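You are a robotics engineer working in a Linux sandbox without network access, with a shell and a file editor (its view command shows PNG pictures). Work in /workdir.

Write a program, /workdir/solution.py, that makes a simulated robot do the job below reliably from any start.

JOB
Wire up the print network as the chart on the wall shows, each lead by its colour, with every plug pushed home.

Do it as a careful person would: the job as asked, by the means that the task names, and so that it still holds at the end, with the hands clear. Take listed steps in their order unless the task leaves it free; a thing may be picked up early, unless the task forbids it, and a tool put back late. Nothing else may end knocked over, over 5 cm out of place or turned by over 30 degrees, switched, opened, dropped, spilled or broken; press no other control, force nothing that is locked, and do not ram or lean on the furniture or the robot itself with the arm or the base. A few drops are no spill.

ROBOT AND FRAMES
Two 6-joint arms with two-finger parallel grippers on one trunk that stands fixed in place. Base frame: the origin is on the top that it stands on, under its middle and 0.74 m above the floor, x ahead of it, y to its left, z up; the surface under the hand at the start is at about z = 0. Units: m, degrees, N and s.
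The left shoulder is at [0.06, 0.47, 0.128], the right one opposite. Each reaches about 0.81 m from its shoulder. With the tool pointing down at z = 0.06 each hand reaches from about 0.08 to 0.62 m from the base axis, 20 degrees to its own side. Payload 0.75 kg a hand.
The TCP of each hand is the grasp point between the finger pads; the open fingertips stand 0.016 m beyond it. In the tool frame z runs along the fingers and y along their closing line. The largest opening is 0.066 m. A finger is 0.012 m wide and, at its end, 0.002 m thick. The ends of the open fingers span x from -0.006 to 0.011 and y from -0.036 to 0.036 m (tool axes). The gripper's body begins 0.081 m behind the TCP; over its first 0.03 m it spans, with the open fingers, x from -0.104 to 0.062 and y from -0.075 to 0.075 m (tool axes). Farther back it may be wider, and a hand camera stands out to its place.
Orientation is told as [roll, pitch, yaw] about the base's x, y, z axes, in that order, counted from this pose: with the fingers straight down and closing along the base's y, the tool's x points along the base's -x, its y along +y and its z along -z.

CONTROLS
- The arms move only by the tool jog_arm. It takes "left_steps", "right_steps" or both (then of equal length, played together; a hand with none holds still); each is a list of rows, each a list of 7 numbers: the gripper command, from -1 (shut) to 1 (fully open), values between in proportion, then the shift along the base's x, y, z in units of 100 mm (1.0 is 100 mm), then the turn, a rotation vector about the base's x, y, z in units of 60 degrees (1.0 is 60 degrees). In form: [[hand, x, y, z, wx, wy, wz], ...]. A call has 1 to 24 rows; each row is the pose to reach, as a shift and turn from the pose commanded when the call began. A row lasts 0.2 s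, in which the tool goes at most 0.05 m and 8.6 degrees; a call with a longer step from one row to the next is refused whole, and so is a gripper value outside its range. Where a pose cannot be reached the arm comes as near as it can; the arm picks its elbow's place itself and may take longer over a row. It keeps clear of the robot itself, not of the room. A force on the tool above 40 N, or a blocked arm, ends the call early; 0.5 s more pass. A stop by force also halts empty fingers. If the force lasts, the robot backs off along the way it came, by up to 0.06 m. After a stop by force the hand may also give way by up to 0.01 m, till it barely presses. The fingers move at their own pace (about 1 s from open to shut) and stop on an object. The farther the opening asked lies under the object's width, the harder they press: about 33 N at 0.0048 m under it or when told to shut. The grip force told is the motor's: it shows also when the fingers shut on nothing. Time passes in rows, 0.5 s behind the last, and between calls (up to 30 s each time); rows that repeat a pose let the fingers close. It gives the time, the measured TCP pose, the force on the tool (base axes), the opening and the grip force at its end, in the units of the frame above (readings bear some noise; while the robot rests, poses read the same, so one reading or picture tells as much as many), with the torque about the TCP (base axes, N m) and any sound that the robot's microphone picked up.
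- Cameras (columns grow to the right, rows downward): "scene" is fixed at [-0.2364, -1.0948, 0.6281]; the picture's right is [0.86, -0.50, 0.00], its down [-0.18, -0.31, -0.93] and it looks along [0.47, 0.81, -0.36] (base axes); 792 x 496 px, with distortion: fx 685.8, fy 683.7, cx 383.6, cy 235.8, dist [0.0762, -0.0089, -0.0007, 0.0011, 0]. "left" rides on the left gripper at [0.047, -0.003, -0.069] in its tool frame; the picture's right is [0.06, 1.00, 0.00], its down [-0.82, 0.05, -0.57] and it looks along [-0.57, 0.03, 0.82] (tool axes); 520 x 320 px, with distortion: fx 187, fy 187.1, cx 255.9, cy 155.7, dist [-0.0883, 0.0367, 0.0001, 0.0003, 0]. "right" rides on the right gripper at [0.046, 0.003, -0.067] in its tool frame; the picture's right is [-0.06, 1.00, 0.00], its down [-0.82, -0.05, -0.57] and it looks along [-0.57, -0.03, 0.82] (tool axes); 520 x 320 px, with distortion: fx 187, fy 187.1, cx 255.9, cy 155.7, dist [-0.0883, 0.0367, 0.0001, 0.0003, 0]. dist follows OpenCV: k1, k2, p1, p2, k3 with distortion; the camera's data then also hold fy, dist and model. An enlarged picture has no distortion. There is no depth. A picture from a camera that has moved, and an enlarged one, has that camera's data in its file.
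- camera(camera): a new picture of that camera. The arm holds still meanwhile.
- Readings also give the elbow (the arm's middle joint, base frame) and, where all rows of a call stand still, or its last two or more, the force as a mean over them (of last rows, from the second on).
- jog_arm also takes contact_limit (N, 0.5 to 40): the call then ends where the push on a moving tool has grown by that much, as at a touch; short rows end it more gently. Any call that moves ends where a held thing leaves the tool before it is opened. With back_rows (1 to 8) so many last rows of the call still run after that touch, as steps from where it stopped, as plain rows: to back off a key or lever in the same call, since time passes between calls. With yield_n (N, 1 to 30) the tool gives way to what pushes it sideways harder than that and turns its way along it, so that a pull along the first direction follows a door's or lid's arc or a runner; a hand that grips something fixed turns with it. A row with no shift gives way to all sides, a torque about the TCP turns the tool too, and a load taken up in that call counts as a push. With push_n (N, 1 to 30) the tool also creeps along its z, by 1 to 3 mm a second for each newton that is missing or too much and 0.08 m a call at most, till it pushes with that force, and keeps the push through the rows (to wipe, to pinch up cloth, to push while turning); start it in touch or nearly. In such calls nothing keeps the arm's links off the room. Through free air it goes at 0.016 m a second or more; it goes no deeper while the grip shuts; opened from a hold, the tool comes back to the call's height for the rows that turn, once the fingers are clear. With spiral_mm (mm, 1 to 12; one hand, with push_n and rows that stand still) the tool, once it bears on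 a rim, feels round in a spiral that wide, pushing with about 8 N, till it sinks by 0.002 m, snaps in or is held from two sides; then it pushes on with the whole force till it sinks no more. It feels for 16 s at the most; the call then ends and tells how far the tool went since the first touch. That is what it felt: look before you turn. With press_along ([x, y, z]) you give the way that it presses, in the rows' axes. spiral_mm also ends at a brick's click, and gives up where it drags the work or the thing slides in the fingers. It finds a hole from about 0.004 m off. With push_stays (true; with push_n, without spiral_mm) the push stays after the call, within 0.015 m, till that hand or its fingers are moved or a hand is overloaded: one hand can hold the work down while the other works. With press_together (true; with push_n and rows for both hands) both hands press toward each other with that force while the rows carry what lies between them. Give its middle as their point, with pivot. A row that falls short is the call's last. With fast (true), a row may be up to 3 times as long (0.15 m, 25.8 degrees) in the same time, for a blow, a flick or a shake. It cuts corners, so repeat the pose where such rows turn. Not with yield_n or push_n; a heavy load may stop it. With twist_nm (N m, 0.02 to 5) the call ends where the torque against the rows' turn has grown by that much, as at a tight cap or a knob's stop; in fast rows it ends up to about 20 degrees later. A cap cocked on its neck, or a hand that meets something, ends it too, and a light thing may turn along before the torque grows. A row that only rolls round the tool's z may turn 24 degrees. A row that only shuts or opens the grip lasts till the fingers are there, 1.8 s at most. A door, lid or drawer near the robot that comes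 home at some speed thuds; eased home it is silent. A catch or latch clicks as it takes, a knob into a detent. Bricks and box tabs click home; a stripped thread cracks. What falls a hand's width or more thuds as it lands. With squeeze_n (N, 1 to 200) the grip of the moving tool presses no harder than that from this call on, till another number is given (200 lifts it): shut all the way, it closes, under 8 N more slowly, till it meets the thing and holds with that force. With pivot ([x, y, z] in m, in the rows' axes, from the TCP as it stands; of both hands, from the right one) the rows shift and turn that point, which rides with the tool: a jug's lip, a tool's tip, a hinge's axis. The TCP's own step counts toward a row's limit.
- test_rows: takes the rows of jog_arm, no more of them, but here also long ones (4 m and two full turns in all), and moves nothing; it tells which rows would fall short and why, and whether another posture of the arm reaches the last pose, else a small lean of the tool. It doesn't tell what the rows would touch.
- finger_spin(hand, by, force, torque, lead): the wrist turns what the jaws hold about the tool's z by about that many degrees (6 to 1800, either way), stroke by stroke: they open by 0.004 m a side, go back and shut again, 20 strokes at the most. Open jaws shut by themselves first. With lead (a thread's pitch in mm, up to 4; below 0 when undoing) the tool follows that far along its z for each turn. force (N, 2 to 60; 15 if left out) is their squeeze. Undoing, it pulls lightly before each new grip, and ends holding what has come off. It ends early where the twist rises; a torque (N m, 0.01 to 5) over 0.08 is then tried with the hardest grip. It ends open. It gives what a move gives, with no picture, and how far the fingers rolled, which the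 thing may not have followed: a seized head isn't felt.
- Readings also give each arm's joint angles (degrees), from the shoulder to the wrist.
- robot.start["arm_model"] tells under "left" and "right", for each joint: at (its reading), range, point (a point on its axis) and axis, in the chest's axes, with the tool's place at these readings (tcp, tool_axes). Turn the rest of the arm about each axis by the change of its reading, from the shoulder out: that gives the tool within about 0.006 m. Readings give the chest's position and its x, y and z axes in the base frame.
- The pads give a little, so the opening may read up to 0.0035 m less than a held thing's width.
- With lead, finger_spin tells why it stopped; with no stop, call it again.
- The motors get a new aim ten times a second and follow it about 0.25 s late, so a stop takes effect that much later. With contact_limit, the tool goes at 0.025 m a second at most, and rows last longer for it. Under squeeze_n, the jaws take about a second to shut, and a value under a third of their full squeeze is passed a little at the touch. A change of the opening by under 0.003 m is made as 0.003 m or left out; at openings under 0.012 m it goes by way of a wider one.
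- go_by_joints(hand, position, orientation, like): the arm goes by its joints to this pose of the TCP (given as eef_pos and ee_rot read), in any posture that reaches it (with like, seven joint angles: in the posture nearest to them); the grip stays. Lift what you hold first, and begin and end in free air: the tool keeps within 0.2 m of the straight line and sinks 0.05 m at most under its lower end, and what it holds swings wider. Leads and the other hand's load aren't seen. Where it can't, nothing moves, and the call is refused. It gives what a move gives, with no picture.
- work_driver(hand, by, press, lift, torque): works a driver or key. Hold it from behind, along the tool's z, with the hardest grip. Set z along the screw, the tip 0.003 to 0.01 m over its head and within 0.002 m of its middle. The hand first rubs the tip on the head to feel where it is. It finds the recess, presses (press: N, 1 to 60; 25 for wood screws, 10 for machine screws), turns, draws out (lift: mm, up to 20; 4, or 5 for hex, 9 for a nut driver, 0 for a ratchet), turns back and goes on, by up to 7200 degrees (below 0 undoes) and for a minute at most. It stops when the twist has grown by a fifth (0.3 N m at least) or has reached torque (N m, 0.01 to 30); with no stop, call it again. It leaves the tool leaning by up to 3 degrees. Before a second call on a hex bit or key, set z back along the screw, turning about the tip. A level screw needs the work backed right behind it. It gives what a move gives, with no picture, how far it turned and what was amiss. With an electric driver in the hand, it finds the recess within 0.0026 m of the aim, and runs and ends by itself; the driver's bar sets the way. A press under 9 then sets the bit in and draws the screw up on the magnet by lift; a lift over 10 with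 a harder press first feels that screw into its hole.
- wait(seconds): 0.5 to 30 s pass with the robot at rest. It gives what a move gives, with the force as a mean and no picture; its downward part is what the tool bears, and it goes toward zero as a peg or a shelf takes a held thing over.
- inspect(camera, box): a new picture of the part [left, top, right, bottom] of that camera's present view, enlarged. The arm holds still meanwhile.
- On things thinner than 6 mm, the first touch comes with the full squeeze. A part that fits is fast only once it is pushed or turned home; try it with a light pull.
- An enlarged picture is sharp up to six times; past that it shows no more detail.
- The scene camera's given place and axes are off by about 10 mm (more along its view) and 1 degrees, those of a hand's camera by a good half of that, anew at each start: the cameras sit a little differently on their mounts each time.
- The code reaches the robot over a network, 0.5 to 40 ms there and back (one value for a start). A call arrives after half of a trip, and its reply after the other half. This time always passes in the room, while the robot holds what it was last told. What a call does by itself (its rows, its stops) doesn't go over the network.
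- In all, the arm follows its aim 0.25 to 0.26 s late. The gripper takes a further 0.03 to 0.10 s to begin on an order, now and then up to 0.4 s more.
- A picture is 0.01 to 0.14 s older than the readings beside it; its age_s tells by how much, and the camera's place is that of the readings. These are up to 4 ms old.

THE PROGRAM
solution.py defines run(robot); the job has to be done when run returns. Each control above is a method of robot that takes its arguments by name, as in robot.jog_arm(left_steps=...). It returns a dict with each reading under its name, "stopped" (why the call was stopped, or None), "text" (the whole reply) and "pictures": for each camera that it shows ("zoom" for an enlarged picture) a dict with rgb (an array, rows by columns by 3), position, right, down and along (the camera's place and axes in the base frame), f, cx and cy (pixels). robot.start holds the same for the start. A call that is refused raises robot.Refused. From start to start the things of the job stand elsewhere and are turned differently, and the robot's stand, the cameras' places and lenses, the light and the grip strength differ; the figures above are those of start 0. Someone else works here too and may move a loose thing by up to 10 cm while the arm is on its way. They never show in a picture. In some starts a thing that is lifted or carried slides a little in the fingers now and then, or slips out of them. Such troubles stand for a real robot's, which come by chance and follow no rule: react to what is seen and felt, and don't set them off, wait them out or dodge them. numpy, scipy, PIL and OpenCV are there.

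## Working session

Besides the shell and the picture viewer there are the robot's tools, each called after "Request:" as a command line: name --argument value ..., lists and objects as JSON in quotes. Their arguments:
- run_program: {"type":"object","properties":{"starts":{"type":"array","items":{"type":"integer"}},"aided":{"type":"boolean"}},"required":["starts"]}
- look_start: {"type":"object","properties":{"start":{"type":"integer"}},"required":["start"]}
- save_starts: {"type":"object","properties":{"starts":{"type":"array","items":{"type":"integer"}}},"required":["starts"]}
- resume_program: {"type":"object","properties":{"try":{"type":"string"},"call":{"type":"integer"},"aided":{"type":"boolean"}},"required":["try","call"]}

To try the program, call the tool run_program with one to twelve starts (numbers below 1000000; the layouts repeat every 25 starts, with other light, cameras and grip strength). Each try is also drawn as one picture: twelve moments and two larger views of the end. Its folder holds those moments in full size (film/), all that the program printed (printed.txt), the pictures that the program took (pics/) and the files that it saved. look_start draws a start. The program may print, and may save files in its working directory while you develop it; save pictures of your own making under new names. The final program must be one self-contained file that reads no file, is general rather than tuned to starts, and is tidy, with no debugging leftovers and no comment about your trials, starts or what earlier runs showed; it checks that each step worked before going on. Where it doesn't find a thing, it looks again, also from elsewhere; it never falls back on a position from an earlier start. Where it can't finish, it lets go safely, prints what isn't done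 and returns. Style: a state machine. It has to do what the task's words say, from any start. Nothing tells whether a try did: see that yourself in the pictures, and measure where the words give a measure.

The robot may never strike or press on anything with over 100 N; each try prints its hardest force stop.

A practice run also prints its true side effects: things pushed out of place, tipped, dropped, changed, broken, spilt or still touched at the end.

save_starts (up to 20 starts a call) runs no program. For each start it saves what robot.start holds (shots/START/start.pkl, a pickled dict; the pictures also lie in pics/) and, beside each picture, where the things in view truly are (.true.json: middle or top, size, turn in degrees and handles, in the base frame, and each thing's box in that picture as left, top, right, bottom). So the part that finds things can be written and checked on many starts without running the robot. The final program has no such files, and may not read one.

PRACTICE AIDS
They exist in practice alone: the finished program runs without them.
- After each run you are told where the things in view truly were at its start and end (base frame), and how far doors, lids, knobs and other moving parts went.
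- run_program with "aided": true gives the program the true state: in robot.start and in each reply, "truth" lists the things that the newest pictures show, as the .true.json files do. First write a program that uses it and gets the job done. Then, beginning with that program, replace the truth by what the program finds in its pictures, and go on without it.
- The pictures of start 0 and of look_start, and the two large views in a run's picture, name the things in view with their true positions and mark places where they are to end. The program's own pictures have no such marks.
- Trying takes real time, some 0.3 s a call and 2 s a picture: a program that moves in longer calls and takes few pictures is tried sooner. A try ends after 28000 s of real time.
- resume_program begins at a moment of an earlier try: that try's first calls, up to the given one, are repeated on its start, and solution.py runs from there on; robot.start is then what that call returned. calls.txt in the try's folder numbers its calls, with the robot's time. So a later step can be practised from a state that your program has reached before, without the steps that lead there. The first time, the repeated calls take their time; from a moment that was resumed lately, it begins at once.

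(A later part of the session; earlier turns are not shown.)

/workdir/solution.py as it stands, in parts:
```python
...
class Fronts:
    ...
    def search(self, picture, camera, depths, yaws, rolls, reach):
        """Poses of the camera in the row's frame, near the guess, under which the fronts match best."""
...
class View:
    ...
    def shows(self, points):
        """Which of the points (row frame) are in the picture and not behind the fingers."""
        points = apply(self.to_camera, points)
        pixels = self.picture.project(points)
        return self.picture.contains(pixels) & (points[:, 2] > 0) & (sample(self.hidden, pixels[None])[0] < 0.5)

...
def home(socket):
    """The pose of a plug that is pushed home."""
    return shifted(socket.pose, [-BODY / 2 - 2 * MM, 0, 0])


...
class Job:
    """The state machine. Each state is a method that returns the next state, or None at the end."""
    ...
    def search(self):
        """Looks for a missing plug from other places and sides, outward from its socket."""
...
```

```bash
cd /workdir && cat src/35_fingers.py src/40_plugs.py src/45_chart.py
```

```text
# ---------------------------------------------------------------------------------------------
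# The fingertips, which show where a hand's camera truly sits
# ---------------------------------------------------------------------------------------------

# Corners of a fingertip's outline in tool axes (mm); y counts outward from the pad.
FINGER_OUTLINE = np.array([[9.3, 7.7, 3.2], [7.4, 0, 16.15], [-2.9, 0, 15.85], [-10.6, 2.05, -6.75]])


def finger_edges(gap):
    points, directions = [], []
    for side in (1, -1):
        corners = (FINGER_OUTLINE * MM + [0, gap / 2, 0]) * [1, side, 1]
        for a, b in zip(corners, corners[1:]):
            points.append(a + (b - a) * np.linspace(0.12, 0.88, 14)[:, None])
            directions.append(np.tile(unit(b - a) * side, (14, 1)))
    return np.vstack(points), np.vstack(directions)


def fit_fingers(picture, gap, stated):
    """The tool's pose in the camera's frame, and the share of the fingers' outline that matched."""
    points, directions = finger_edges(gap)

    def outline(pose):
        pixels = picture.project(apply(pose, points))
        tangents = unit(picture.project(apply(pose, points + directions * MM)) - pixels)
        return pixels, tangents[:, ::-1] * [-1, 1]

    tone = np.sqrt(picture.grey)
    shifts = grid(*[np.arange(-21, 22, 1.5) * MM] * 3)
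    pixels = picture.project(apply(stated, points)[None] + shifts[:, None])
    normals, coarse = outline(stated)[1], blurred(tone, 2.5)
    contrast = sample(coarse, pixels + 4 * normals) - sample(coarse, pixels - 4 * normals)
    pose = shifted(stated, shifts[np.argmax(np.clip(contrast, -3, 3).sum(axis=1))])
    fine = blurred(tone, 0.8)
    for reach in (10, 6, 4, 3, 3):
        pixels, normals = outline(pose)
        steps = np.arange(-reach - 1, reach + 2)
        response = np.gradient(sample(fine, pixels[:, None] + steps[:, None] * normals[:, None]), axis=1)
        offsets, strength = best_offsets(response, reach)
        weights = (strength > 0.3) * picture.contains(pixels) / 0.5 ** 2
        pose, _, fit = edge_step(picture, pose, apply(pose, points), normals, offsets, weights,
                                 stated, spread(8, 0.4), reach / 2)
    return pose, np.mean(fit > 0.5)


def finger_mask(picture, gap, tool_in_camera):
    """1 where the fingers cover the picture."""
    roots = [[-23.6, 5.5, -45], [-23.6, 45, -45], [17.5, 42, -50], [16, 6, -45]]
    corners = np.vstack([FINGER_OUTLINE, roots]) * MM + [0, gap / 2, 0]
    return cover(np.zeros_like(picture.grey), picture, tool_in_camera, (corners, corners * [1, -1, 1]))


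# ---------------------------------------------------------------------------------------------
# Plugs. A plug's frame: the middle of its body, x toward its nose, z up when it is upright.
# ---------------------------------------------------------------------------------------------

HUES = {"red": (-2, 9, 6.5, 0.45), "orange": (25, 8, 6, 0.45), "yellow": (53.5, 14.5, 6.5, 0.45),
        "green": (124, 24, 18, 0.32), "blue": (216, 20, 15, 0.42)}      # hue, spread, fringe, saturation
COLOURS = (*HUES, "black", "grey")
BODY = 32 * MM
CORD_LENGTH = 0.36


def rounded_box(size, radius, middle=(0, 0, 0)):
    angles = np.linspace(0, np.pi / 2, 4)
    corner = np.array([[np.cos(a) * np.cos(b), np.sin(a) * np.cos(b), np.sin(b)]
                       for a in angles for b in angles[:-1]] + [[0, 0, 1]])
    signs = grid([-1, 1], [-1, 1], [-1, 1])[:, None]
    return ((signs * (np.divide(size, 2) - radius + radius * corner)).reshape(-1, 3) + middle) * MM


def turned_part(*profile):
    return np.vstack([np.c_[np.full(24, x), circle(0, 0, 2 * radius, 24)] for x, radius in profile]) * MM


@dataclass(frozen=True)
class Shape:
    width: float
    height: float
    nose_length: float
    body: np.ndarray
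    nose: np.ndarray

    @property
    def tip(self):
        return np.array([BODY / 2 + self.nose_length, 0, 0])

    def looks(self, colour):
        """The sets of parts that may show in a lead's colour. In the shade, the metal nose is dark too."""
        return [(self.body, BOOT), (self.body, BOOT, self.nose)][:1 + (colour in ("black", "shaded grey"))]

    def hulls(self, pose):
        """Two convex solids that enclose a plug at this pose, with a little to spare."""
        return [apply(pose, np.vstack([self.body, end]) * [1.05, 1.2, 1.2]) for end in (self.nose, BOOT)]


BOOT = turned_part((-16, 4.5), (-31, 2.85))
CORD = turned_part((-29.5, 3.6), (-45, 3.6))
SPINE = grid(np.arange(-28, 14, 4), [0], [0]) * MM
SHAPES = {
    "lan": Shape(14.6 * MM, 14 * MM, 14 * MM, rounded_box((32, 14.6, 14), 1.7),
                 rounded_box((14, 11.7, 8), 0.1, (23, 0, 0))),
    "usb": Shape(16 * MM, 12 * MM, 8 * MM, rounded_box((32, 16, 12), 1.7),
                 rounded_box((8, 12, 4.5), 0.1, (20, 0, 0))),
    "dc": Shape(14 * MM, 14 * MM, 9.5 * MM, turned_part((16, 6.1), (15.7, 6.7), (15.1, 7), (-13.1, 7), (-16, 5)),
                turned_part((16, 2.75), (25.5, 2.75))),
}


@dataclass(eq=False)
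class Plug:
    """A plug as it was last seen, and how clearly."""
    pose: np.ndarray
    score: float


def separation(plug, other):
    """The least distance between the axes of two plugs."""
    return np.linalg.norm(apply(plug, SPINE)[:, None] - apply(other, SPINE), axis=2).min()


def cord_course(plug, other):
    """About where the cord runs between two plugs of one lead, as points on the table."""
    share = np.linspace(0, 1, 50)[:, None]

    def course(depth):
        a, b, d, c = (apply(pose, [-31 * MM - back, 0, 0])[:2] for pose in (plug, other) for back in (0, depth))
        return a * (1 - share) ** 3 + 3 * share * (1 - share) * (b * (1 - share) + c * share) + d * share ** 3

    return min(map(course, np.arange(0.03, 0.3, 0.015)),
               key=lambda points: abs(np.linalg.norm(np.diff(points, axis=0), axis=1).sum() - CORD_LENGTH))


def cord_height(pose):
    """How high a cord may hang at this place, on its way down from a socket."""
    return 0.012 + 0.033 * ramp(pose[0, 3], -0.15, -0.08)


def trailed(plug, grip, pull):
    """About where a plug comes to lie when its cord is taken at a point and pulled along the table."""
    place, length = plug[:2, 3], np.linalg.norm(plug[:2, 3] - grip[:2])
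    for hand in np.linspace(grip, grip + pull, 6)[:, :2]:
        way = unit(place - hand)
        place = hand + way * length
    return frame(turn([0, 0, np.arctan2(way[1], way[0])]), [*place, 0])


def distance_to_grip(points, plug):
    """How near the points on the table come to the stretch over which the fingers take a plug."""
    return np.linalg.norm(points[:, None] - apply(plug, SPINE[1:-2])[:, :2], axis=2).min()


def silhouette(picture, pose, parts, covers, spacing):
    """Points (camera frame) on the outline of convex parts, and their outward normals in the picture.

    Points that fall inside another part or inside one of the covers are left out.
    """
    hulls = []
    for part in (*parts, *covers):
        points = apply(pose, part)
        pixels = picture.project(points)
        ring = cv2.convexHull(pixels.astype(np.float32), returnPoints=False)[:, 0]
        ring = np.r_[ring, ring[0]]
        edges = np.diff(pixels[ring], axis=0)
        hulls.append((points[ring], pixels[ring[:-1]], edges, unit(edges[:, ::-1] * [1, -1])))
    step = spacing * picture.f / max(pose[2, 3], 0.02)
    all_points, all_normals = [], []
    for index, (corners, _, edges, normals) in enumerate(hulls[:len(parts)]):
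        run = np.r_[0, np.cumsum(np.linalg.norm(edges, axis=1))]
        places = np.arange(0, run[-1], max(step, run[-1] / 300))
        points = np.column_stack([np.interp(places, run, axis) for axis in corners.T])
        pixels, free = picture.project(points), np.ones(len(points), bool)
        for _, starts, _, outward in hulls[:index] + hulls[index + 1:]:
            free &= np.max(pixels @ outward.T - np.sum(starts * outward, axis=1), axis=1) > 0.3 * step
        all_points.append(points[free])
        all_normals.append(normals[np.searchsorted(run, places[free], "right") - 1])
    return np.vstack(all_points), np.vstack(all_normals)


class View:
    """A picture, the pose in the row's frame from which it was taken, and its colours."""

    def __init__(self, picture, camera, hidden, landmarks=0):
        self.picture, self.camera, self.to_camera = picture, camera, inverse(camera)
        self.hidden, self.landmarks = hidden, landmarks
        pixels = np.dstack(np.meshgrid(*map(np.arange, picture.size)))
        rays = np.dstack([(pixels - picture.centre) / picture.f, np.ones_like(picture.grey)]) @ camera[:3, :3].T
        ground = camera[:3, 3] + rays * camera[2, 3] / np.maximum(-rays[..., 2:], 1e-3)
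        self.table = (ground[..., 0] < 0) & (np.abs(ground[..., 1] + 0.04) < 0.54) & (hidden < 0.5)
        self.relative = blurred(picture.rgb, 0.8) / self.table_colour()
        self.tone = blurred(np.sqrt(picture.rgb), 0.9)
        self.maps = {}

    def table_colour(self):
        """The colour that the bare table has, or would have, at each pixel."""
        small = cv2.resize(self.picture.rgb, None, fx=0.2, fy=0.2, interpolation=cv2.INTER_AREA)
        size, level = small.shape[1::-1], small.mean(axis=2)
        bare = cv2.resize(np.float32(self.table), size, interpolation=cv2.INTER_AREA) > 0.9
        bare &= np.ptp(small, axis=2) < 0.35 * level
        if bare.sum() < 20:
            return np.full(3, np.percentile(level, 95), np.float32)
        bare &= level > 0.6 * np.percentile(level[bare], 80)
        sigma = np.clip(0.004 * self.picture.f / self.camera[2, 3], 4, 14)
        tint, level = small / (level[..., None] + 1), level[..., None]

        def local(values, where, alike):
            mean = usual = np.median(values[where], axis=0)
            for _ in range(3):
                weight = np.float32(where & alike(values / mean))
                mean = (blurred(values * weight[..., None], sigma).reshape(values.shape) + 0.01 * usual) \
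                    / (blurred(weight, sigma)[..., None] + 0.01)
            return mean

        unclipped = bare & (small.max(axis=2) < 249)
        colour = local(level, bare, lambda ratio: ratio[..., 0] > 0.93) \
            * local(tint, unclipped if unclipped.sum() > 20 else bare, lambda ratio: np.ptp(ratio, axis=2) < 0.045)
        return cv2.resize(colour, tuple(self.picture.size))

    def likeness(self, colour):
        """From 0 to 1 at each pixel: how much it looks like a lead of this colour."""
        if colour not in self.maps:
            red, green, blue = np.moveaxis(self.relative, 2, 0)
            level = self.relative.mean(axis=2)
            saturation = np.ptp(self.relative, axis=2) / (self.relative.max(axis=2) + 0.1)
            if colour in HUES:
                hue, width, fringe, full = HUES[colour]
                off = (np.arctan2(1.732 * (green - blue), 2 * red - green - blue) / DEG - hue + 180) % 360 - 180
                likeness = ramp(saturation, 0.12, full) * ramp(np.abs(off), width + fringe, width)
            elif colour == "black":
                likeness = ramp(level, 0.6, 0.4) * ramp(saturation, 0.3, 0.18)
            elif colour == "shaded blue":       # deeper than the metal nose, which may mirror a blue front
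                likeness = self.likeness("blue") * ramp(saturation, 0.3, 0.48)
            elif colour == "shaded grey":       # between the fingers its tint fades, but no other lead is near
                likeness = np.maximum(self.likeness("grey"),
                                      self.table * ramp(level, 0.75, 0.55) * ramp(saturation, 0.24, 0.16))
            else:
                tint = blurred((blue - (red + green) / 2) / (level + 0.1), 0.8)
                likeness = ramp(tint, 0.012, 0.048) * ramp(level, 0.3, 0.42) * ramp(level, 1.02, 0.95) \
                    * ramp(saturation, 0.24, 0.16)
            self.maps[colour] = np.float32(likeness)
        return self.maps[colour]

    def others(self, colour):
        """From 0 to 1 at each pixel: how much it looks like a coloured lead that is not this one."""
        if ("not", colour) not in self.maps:
            brightest = np.max([self.likeness(other) for other in HUES if other not in colour], axis=0)
            self.maps["not", colour] = ramp(brightest - self.likeness(colour), 0.3, 0.7)
        return self.maps["not", colour]

    def surely(self, colour):
        """As likeness, but only over the table, and without a lead's shadow or the glow of a blue one."""
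        if ("surely", colour) not in self.maps:
            likeness = self.likeness(colour) * self.table
            if colour == "black":
                likeness *= ramp(self.relative.mean(axis=2), 0.4, 0.3)
            elif colour == "grey":
                likeness = ramp(likeness, 0.45, 0.8) * ramp(blurred(self.likeness("blue"), 5), 0.05, 0.01)
            self.maps["surely", colour] = likeness
        return self.maps["surely", colour]

    def foreign(self, colour):
        """From 0 to 1 at each pixel over the table: how surely it shows another lead."""
        if ("foreign", colour) not in self.maps:
            dull = [self.surely(other) for other in ("black", "grey") if colour in HUES]
            self.maps["foreign", colour] = np.max([self.others(colour) * self.table, *dull], axis=0)
        return self.maps["foreign", colour]

    def shows(self, points):
        """Which of the points (row frame) are in the picture and not behind the fingers."""
        points = apply(self.to_camera, points)
        pixels = self.picture.project(points)
        return self.picture.contains(pixels) & (points[:, 2] > 0) & (sample(self.hidden, pixels[None])[0] < 0.5)

    def value(self, image, points):
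        """The mean of an image over points in the row's frame."""
        return sample(image, self.picture.project(apply(self.to_camera, points))[None]).mean()

    def intrusion(self, colour, tool, opening, height):
        """Near 1 if another lead passes between or under the fingers, up to this height on them."""
        across = np.arange(-opening / 2 - 4 * MM, opening / 2 + 4.1 * MM, MM)
        points = grid(np.arange(-7, 12, 3) * MM, across, 16 * MM - np.linspace(0, height, 4))
        width = self.value(self.foreign(colour), apply(tool, points)) * len(across) * MM
        return width / (width + MM)

    def clutter(self, colour, tool, opening, height):
        """As intrusion, but it also counts the lead itself where a finger would land on it."""
        across = np.outer([-1, 1], [opening / 2 / MM, opening / 2 / MM + 3]).ravel()
        own = self.value(self.surely(colour), apply(tool, grid([-5, 2, 9], across, [10, 16]) * MM))
        return self.intrusion(colour, tool, opening, height) + 3 * own

    def caught_side(self, colour, kind, pose):
        """1 or -1 if a cord lies along the left or the right of a held plug's top, else 0."""
        alien = self.others(colour) if colour == "grey" else 1 - self.likeness(colour)
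        places = np.linspace(-1, 1, 7) * (SHAPES[kind].width / 2 / MM - 1)
        top = SHAPES[kind].height / 2 / MM - 0.5
        heights = np.sqrt(top ** 2 - places ** 2) if kind == "dc" else np.full(len(places), top)
        covered = np.array([self.value(alien, apply(pose, grid(np.arange(-13, 9), [y], [z]) * MM))
                            for y, z in zip(places, heights)])
        return np.sign(covered @ places) if covered.max() > 0.4 else 0

    def shows_plug(self, pose):
        return self.shows(apply(pose, grid([-36, -16, 0, 10], [-4, 4], [0]) * MM)).all()

    def match(self, colour, kind, pose, shifts=np.zeros((1, 3))):
        """How well a plug at this pose, moved by each of the shifts, matches the colours: up to 1."""
        return np.max([self.match_parts(colour, parts, self.to_camera @ pose, shifts @ self.camera[:3, :3])
                       for parts in SHAPES[kind].looks(colour)], axis=0)

    def match_parts(self, colour, parts, pose, shifts):
        points, normals = silhouette(self.picture, pose, parts, (CORD,), 3 * MM)
        pixels = self.picture.project(points[None] + shifts[:, None])
        across = normals * max(1.8, 1.6 * MM * self.picture.f / max(pose[2, 3], 0.02))
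        likeness, others = self.likeness(colour), self.others(colour)
        known = self.picture.contains(pixels) * (1 - sample(self.hidden, pixels + across)) \
            * (1 - 0.7 * sample(others, pixels - across))
        contrast = (sample(likeness, pixels - across) - sample(likeness, pixels + across)) * known
        spine = self.picture.project(apply(pose, SPINE)[None] + shifts[:, None])
        filled = (sample(likeness, spine) + 0.7 * sample(others, spine)).mean(axis=1)
        return contrast.sum(axis=1) / np.maximum(known.sum(axis=1), 0.6 * len(points)) * (0.4 + 0.6 * filled)

    def best_match(self, colour, kind, poses, shifts):
        scores = np.array([self.match(colour, kind, pose, shifts) for pose in poses])
        row, column = np.unravel_index(np.argmax(scores), scores.shape)
        return shifted(poses[row], shifts[column]), scores[row, column]

    def refine(self, colour, kind, pose, prior, covariance):
        """Fits a plug's outline to the edges. The covariance is in the axes of the prior pose."""
        pose, prior = self.to_camera @ pose, self.to_camera @ prior
        fits = [self.refine_parts(colour, parts, pose, prior, in_axes(covariance, prior[:3, :3]))
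                for parts in SHAPES[kind].looks(colour)]
        return self.camera @ max(fits, key=lambda fit: fit[1])[0]

    def refine_parts(self, colour, parts, pose, prior, covariance):
        picture = self.picture
        per_mm = picture.f * MM / max(pose[2, 3], 0.02)
        for reach in (1.8, 1.2, 0.8, 0.5):
            points, normals = silhouette(picture, pose, parts, (CORD,), MM * max(1, 1.5 / per_mm))
            pixels, window = picture.project(points), reach * per_mm + 1
            steps = np.arange(-int(window) - 2, int(window) + 3)
            lines = pixels[:, None] + steps[:, None] * normals[:, None]
            edge = np.linalg.norm(np.gradient(sample(self.tone, lines), axis=1), axis=2)
            aside = normals[:, None] * max(2, 0.7 * per_mm)
            inside, outside = (sample(self.likeness(colour), lines + side * aside) for side in (-1, 1))
            response = np.minimum(edge, 1.5) * (0.25 + np.maximum(inside - outside, 0)) + 0.05 * edge
            if colour.split()[-1] in HUES:      # the metal nose mirrors a little of a front's colour
                response *= ramp(inside, 0.4, 0.9)
            offsets, strength = best_offsets(response, window)
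            noise = max(0.7, 0.25 * per_mm)
            weights = ramp(strength, 0.04, 0.25) * picture.contains(pixels) / noise ** 2
            pose, _, fit = edge_step(picture, pose, points, normals, offsets, weights, prior, covariance,
                                     max(window, 1.5 * noise))
        strain = between(prior, pose) @ np.linalg.solve(covariance, between(prior, pose))
        return pose, np.mean(fit * weights) * noise ** 2 - strain / 200

    def trailing_cord(self, colour, pose):
        """From 0 to 1: how much it looks as if a cord left the back of a plug at this pose."""
        bends, lengths = np.meshgrid(np.arange(-48, 49, 6) * DEG, np.arange(3, 31, 3), indexing="ij")
        points = np.dstack([-31 - lengths * np.cos(bends), lengths * np.sin(bends), -lengths / 8]) * MM
        pixels = self.picture.project(apply(self.to_camera @ pose, points))
        along = sample(self.likeness(colour), pixels) + 0.5 * sample(self.others(colour), pixels)
        along = np.where(self.picture.contains(pixels), along, 0.5)
        return min(1, 1.3 * along.mean(axis=1).max())

    def follow_cord(self, colour, pose, steps):
        """Points on the cord, 6 mm apart from a plug's boot on: for each a pose, and how well it shows."""
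        likeness = self.likeness(colour) * self.table
        passable = np.maximum(likeness, 0.5 * np.maximum(self.others(colour), self.hidden))
        bends = np.arange(-24, 25, 6) * DEG
        paths, scores = np.array([[[*apply(pose, [-31 * MM, 0, 0]), heading(pose)]]]), np.zeros(1)

        def across(image, ends):
            aside = np.c_[-np.sin(ends[:, 3]), np.cos(ends[:, 3]), 0 * ends[:, 3]] * 2 * MM
            points = apply(self.to_camera, [ends[:, :3] + side * aside for side in (-1, 0, 1)])
            return sample(image, self.picture.project(points)).mean(axis=0)

        for _ in range(steps):
            paths, bend = np.repeat(paths, len(bends), axis=0), np.tile(bends, len(paths))
            x, y, z, yaw = paths[:, -1].T + np.outer([0, 0, 0, 1], bend)
            ends = np.c_[x - 6 * MM * np.cos(yaw), y - 6 * MM * np.sin(yaw), np.maximum(z - 3 * MM, 3 * MM), yaw]
            scores = np.repeat(scores, len(bends)) + across(passable, ends) - 3 * bend ** 2
            best = np.argsort(-scores)[:300]
            paths, scores = np.concatenate([paths, ends[:, None]], axis=1)[best], scores[best]
        return [(frame(turn([0, 0, end[3]]), end[:3]), shown)
                for end, shown in zip(paths[0], across(likeness, paths[0]))][1:]

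    def plug_score(self, colour, kind, pose):
        return self.match(colour, kind, pose)[0] * (0.65 + 0.35 * self.trailing_cord(colour, pose))

    def loose_plugs(self, colour, kind, least=0.35):
        """The plugs of a colour that lie on the table, the clearest first."""
        shape, cell = SHAPES[kind], 2 * MM
        origin = np.array([0, 0.52, shape.height / 2])
        flat, seen = self.picture.on_plane(self.likeness(colour) * self.table, self.to_camera, origin,
                                           [0, -cell, 0], [-cell, 0, 0], (560, 200))
        thick, found = blurred(flat * seen, 2.2), []
        for _ in range(8):
            _, peak, _, (column, row) = cv2.minMaxLoc(thick)
            if peak < 0.42:
                break
            cv2.circle(thick, (column, row), 9, 0, -1)
            place = origin - np.array([row, column, 0]) * cell
            if any(np.linalg.norm(place - plug.pose[:3, 3]) < 0.02 and plug.score > 0.7 for plug in found):
                continue
            shifts = grid(*[np.arange(-12, 13, 2)] * 2, [0]) * MM
            guesses = [self.best_match(colour, kind, [frame(turn([0, 0, yaw]), place)], shifts)
                       for yaw in np.arange(-180, 180, 15) * DEG]
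            pose, score = max(guesses, key=lambda guess: guess[1] * (2 + self.trailing_cord(colour, guess[0])
                                                                     + 0.15 * guess[0][0, 0]))
            if score < 0.7 * least:
                continue
            poses = [moved(pose, np.array([0, 0, 0, 0, 0, yaw])) for yaw in np.arange(-9, 10, 3) * DEG]
            pose, _ = self.best_match(colour, kind, poses, grid(*[np.arange(-2, 3)] * 2, [0]) * MM)
            pose = self.refine(colour, kind, pose, pose, spread(np.array([3, 3, 0.6]), np.array([1.5, 2, 6])))
            score = self.plug_score(colour, kind, pose)
            if score > least and pose[0, 3] < -6 * MM and self.shows_plug(pose):
                found.append(Plug(pose, score))
        distinct = []
        for plug in sorted(found, key=lambda plug: -plug.score):
            if all(separation(plug.pose, other.pose) > 9 * MM for other in distinct):
                distinct.append(plug)
        return distinct


# ---------------------------------------------------------------------------------------------
# The chart. It draws the devices as they stand, with a square in the lead's colour for each socket.
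# ---------------------------------------------------------------------------------------------

WALL = 0.17         # about how far the wall is behind the fronts


def colour_name(relative):
    """The lead's colour that is nearest to a colour given relative to white."""
    red, green, blue = relative
    if relative.max() < 0.33 or np.ptp(relative) < 0.25 * relative.max():
        return "black" if relative.mean() < 0.36 else "grey"
    hue = np.arctan2(1.732 * (green - blue), 2 * red - green - blue) / DEG
    return min(HUES, key=lambda name: abs((hue - HUES[name][0] + 180) % 360 - 180))


def terminal_colours(picture, camera):
    """The colours of the chart's squares that the picture shows, from left to right."""
    cell = 1.5 * MM
    flat, seen = picture.on_plane(picture.rgb, inverse(camera), [WALL, 0.6, 0.6], [0, -cell, 0], [0, 0, -cell],
                                  (880, 300))
    paper = cv2.morphologyEx(blurred(flat, 1.5), cv2.MORPH_CLOSE, np.ones((31, 31)))
    relative = blurred(flat, 0.7) / (paper + 1)
    inked = cv2.morphologyEx((1 - relative.min(axis=2)) * seen, cv2.MORPH_OPEN, np.ones((9, 9)))
    _, _, boxes, middles = cv2.connectedComponentsWithStats(np.uint8(inked > 0.18))
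    squares = middles[(boxes[:, 2:4].max(axis=1) < 26) & (np.ptp(boxes[:, 2:4], axis=1) < 6)]
    rows = [squares[np.abs(squares[:, 1] - row) < 7] for row in squares[:, 1]]
    return [colour_name(relative[row - 2:row + 3, column - 2:column + 3].mean(axis=(0, 1)))
            for column, row in sorted(np.int32(max(rows, key=len, default=[])).tolist())]


def is_wiring(colours):
    """Whether these colours, one for each socket, join the sockets in pairs of one kind."""
    pairs = Counter(zip(colours, (socket.kind for socket in SOCKETS)))
    return len(colours) == len(SOCKETS) and set(pairs.values()) == {2} and len(set(colours)) == len(pairs)
```

```bash
cd /workdir && cp -r src src_063 && cat > /tmp/head.txt <<'EOF'
"""Wires up the print network as the chart on the wall shows.

Each hand camera finds the row of devices by the print on their fronts, which also tells where that
hand truly is. The chart gives a colour for each socket. One after another, the plugs are found by
their colour, picked up, measured between the fingers, felt into their sockets and pushed until
they snap home. At the end each one is looked at once more. The states are the methods of Job.
"""

EOF
cat /tmp/head.txt src/10_geom.py > /tmp/new.py && mv /tmp/new.py src/10_geom.py && python3 build.py final && python3 - <<'EOF'
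import ast,re
s=open('/workdir/solution.py').read()
t=ast.parse(s)
print(len(s.splitlines()),'lines; longest',max(map(len,s.splitlines())))
print('file access:',re.findall(r'\bopen\(|pickle|json|np\.load|imread|imwrite|os\.|Path\(|truth|sleep',s))
print('prints:',[l.strip() for l in s.splitlines() if 'print(' in l])
print('trial words:',[l.strip() for l in s.splitlines() if re.search(r'#.*\b(trial|run \d|start \d|earlier run|debug|TODO)',l)])
# unused names
defs=[n.name for n in ast.walk(t) if isinstance(n,(ast.FunctionDef,ast.ClassDef))]
defs+=[x.id for n in t.body if isinstance(n,ast.Assign) for tg in n.targets for x in ast.walk(tg) if isinstance(x,ast.Name)]
defs+=[a.asname or a.name for n in t.body if isinstance(n,(ast.Import,ast.ImportFrom)) for a in n.names]
print('unused:',[d for d in set(defs) if len(re.findall(r'\b'+re.escape(d)+r'\b',s))<2])
EOF
cp solution.py final_a.py; md5sum solution.py; tail -5 solution.py
```

```text
2090 lines; longest 119
file access: []
prints: ['print(f"{state.__name__}{f\' ({task.socket.name})\' if task else \'\'}: {trouble}")', 'print(f"Not done: no {self.wiring.get(socket, \'known\')} plug is home in {socket.name}.")']
trial words: []
unused: []
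374eb4426554ad7c23deb2e4958687c6  solution.py


def run(robot):
    job = Job(robot)
    job.run(job.choose)
```

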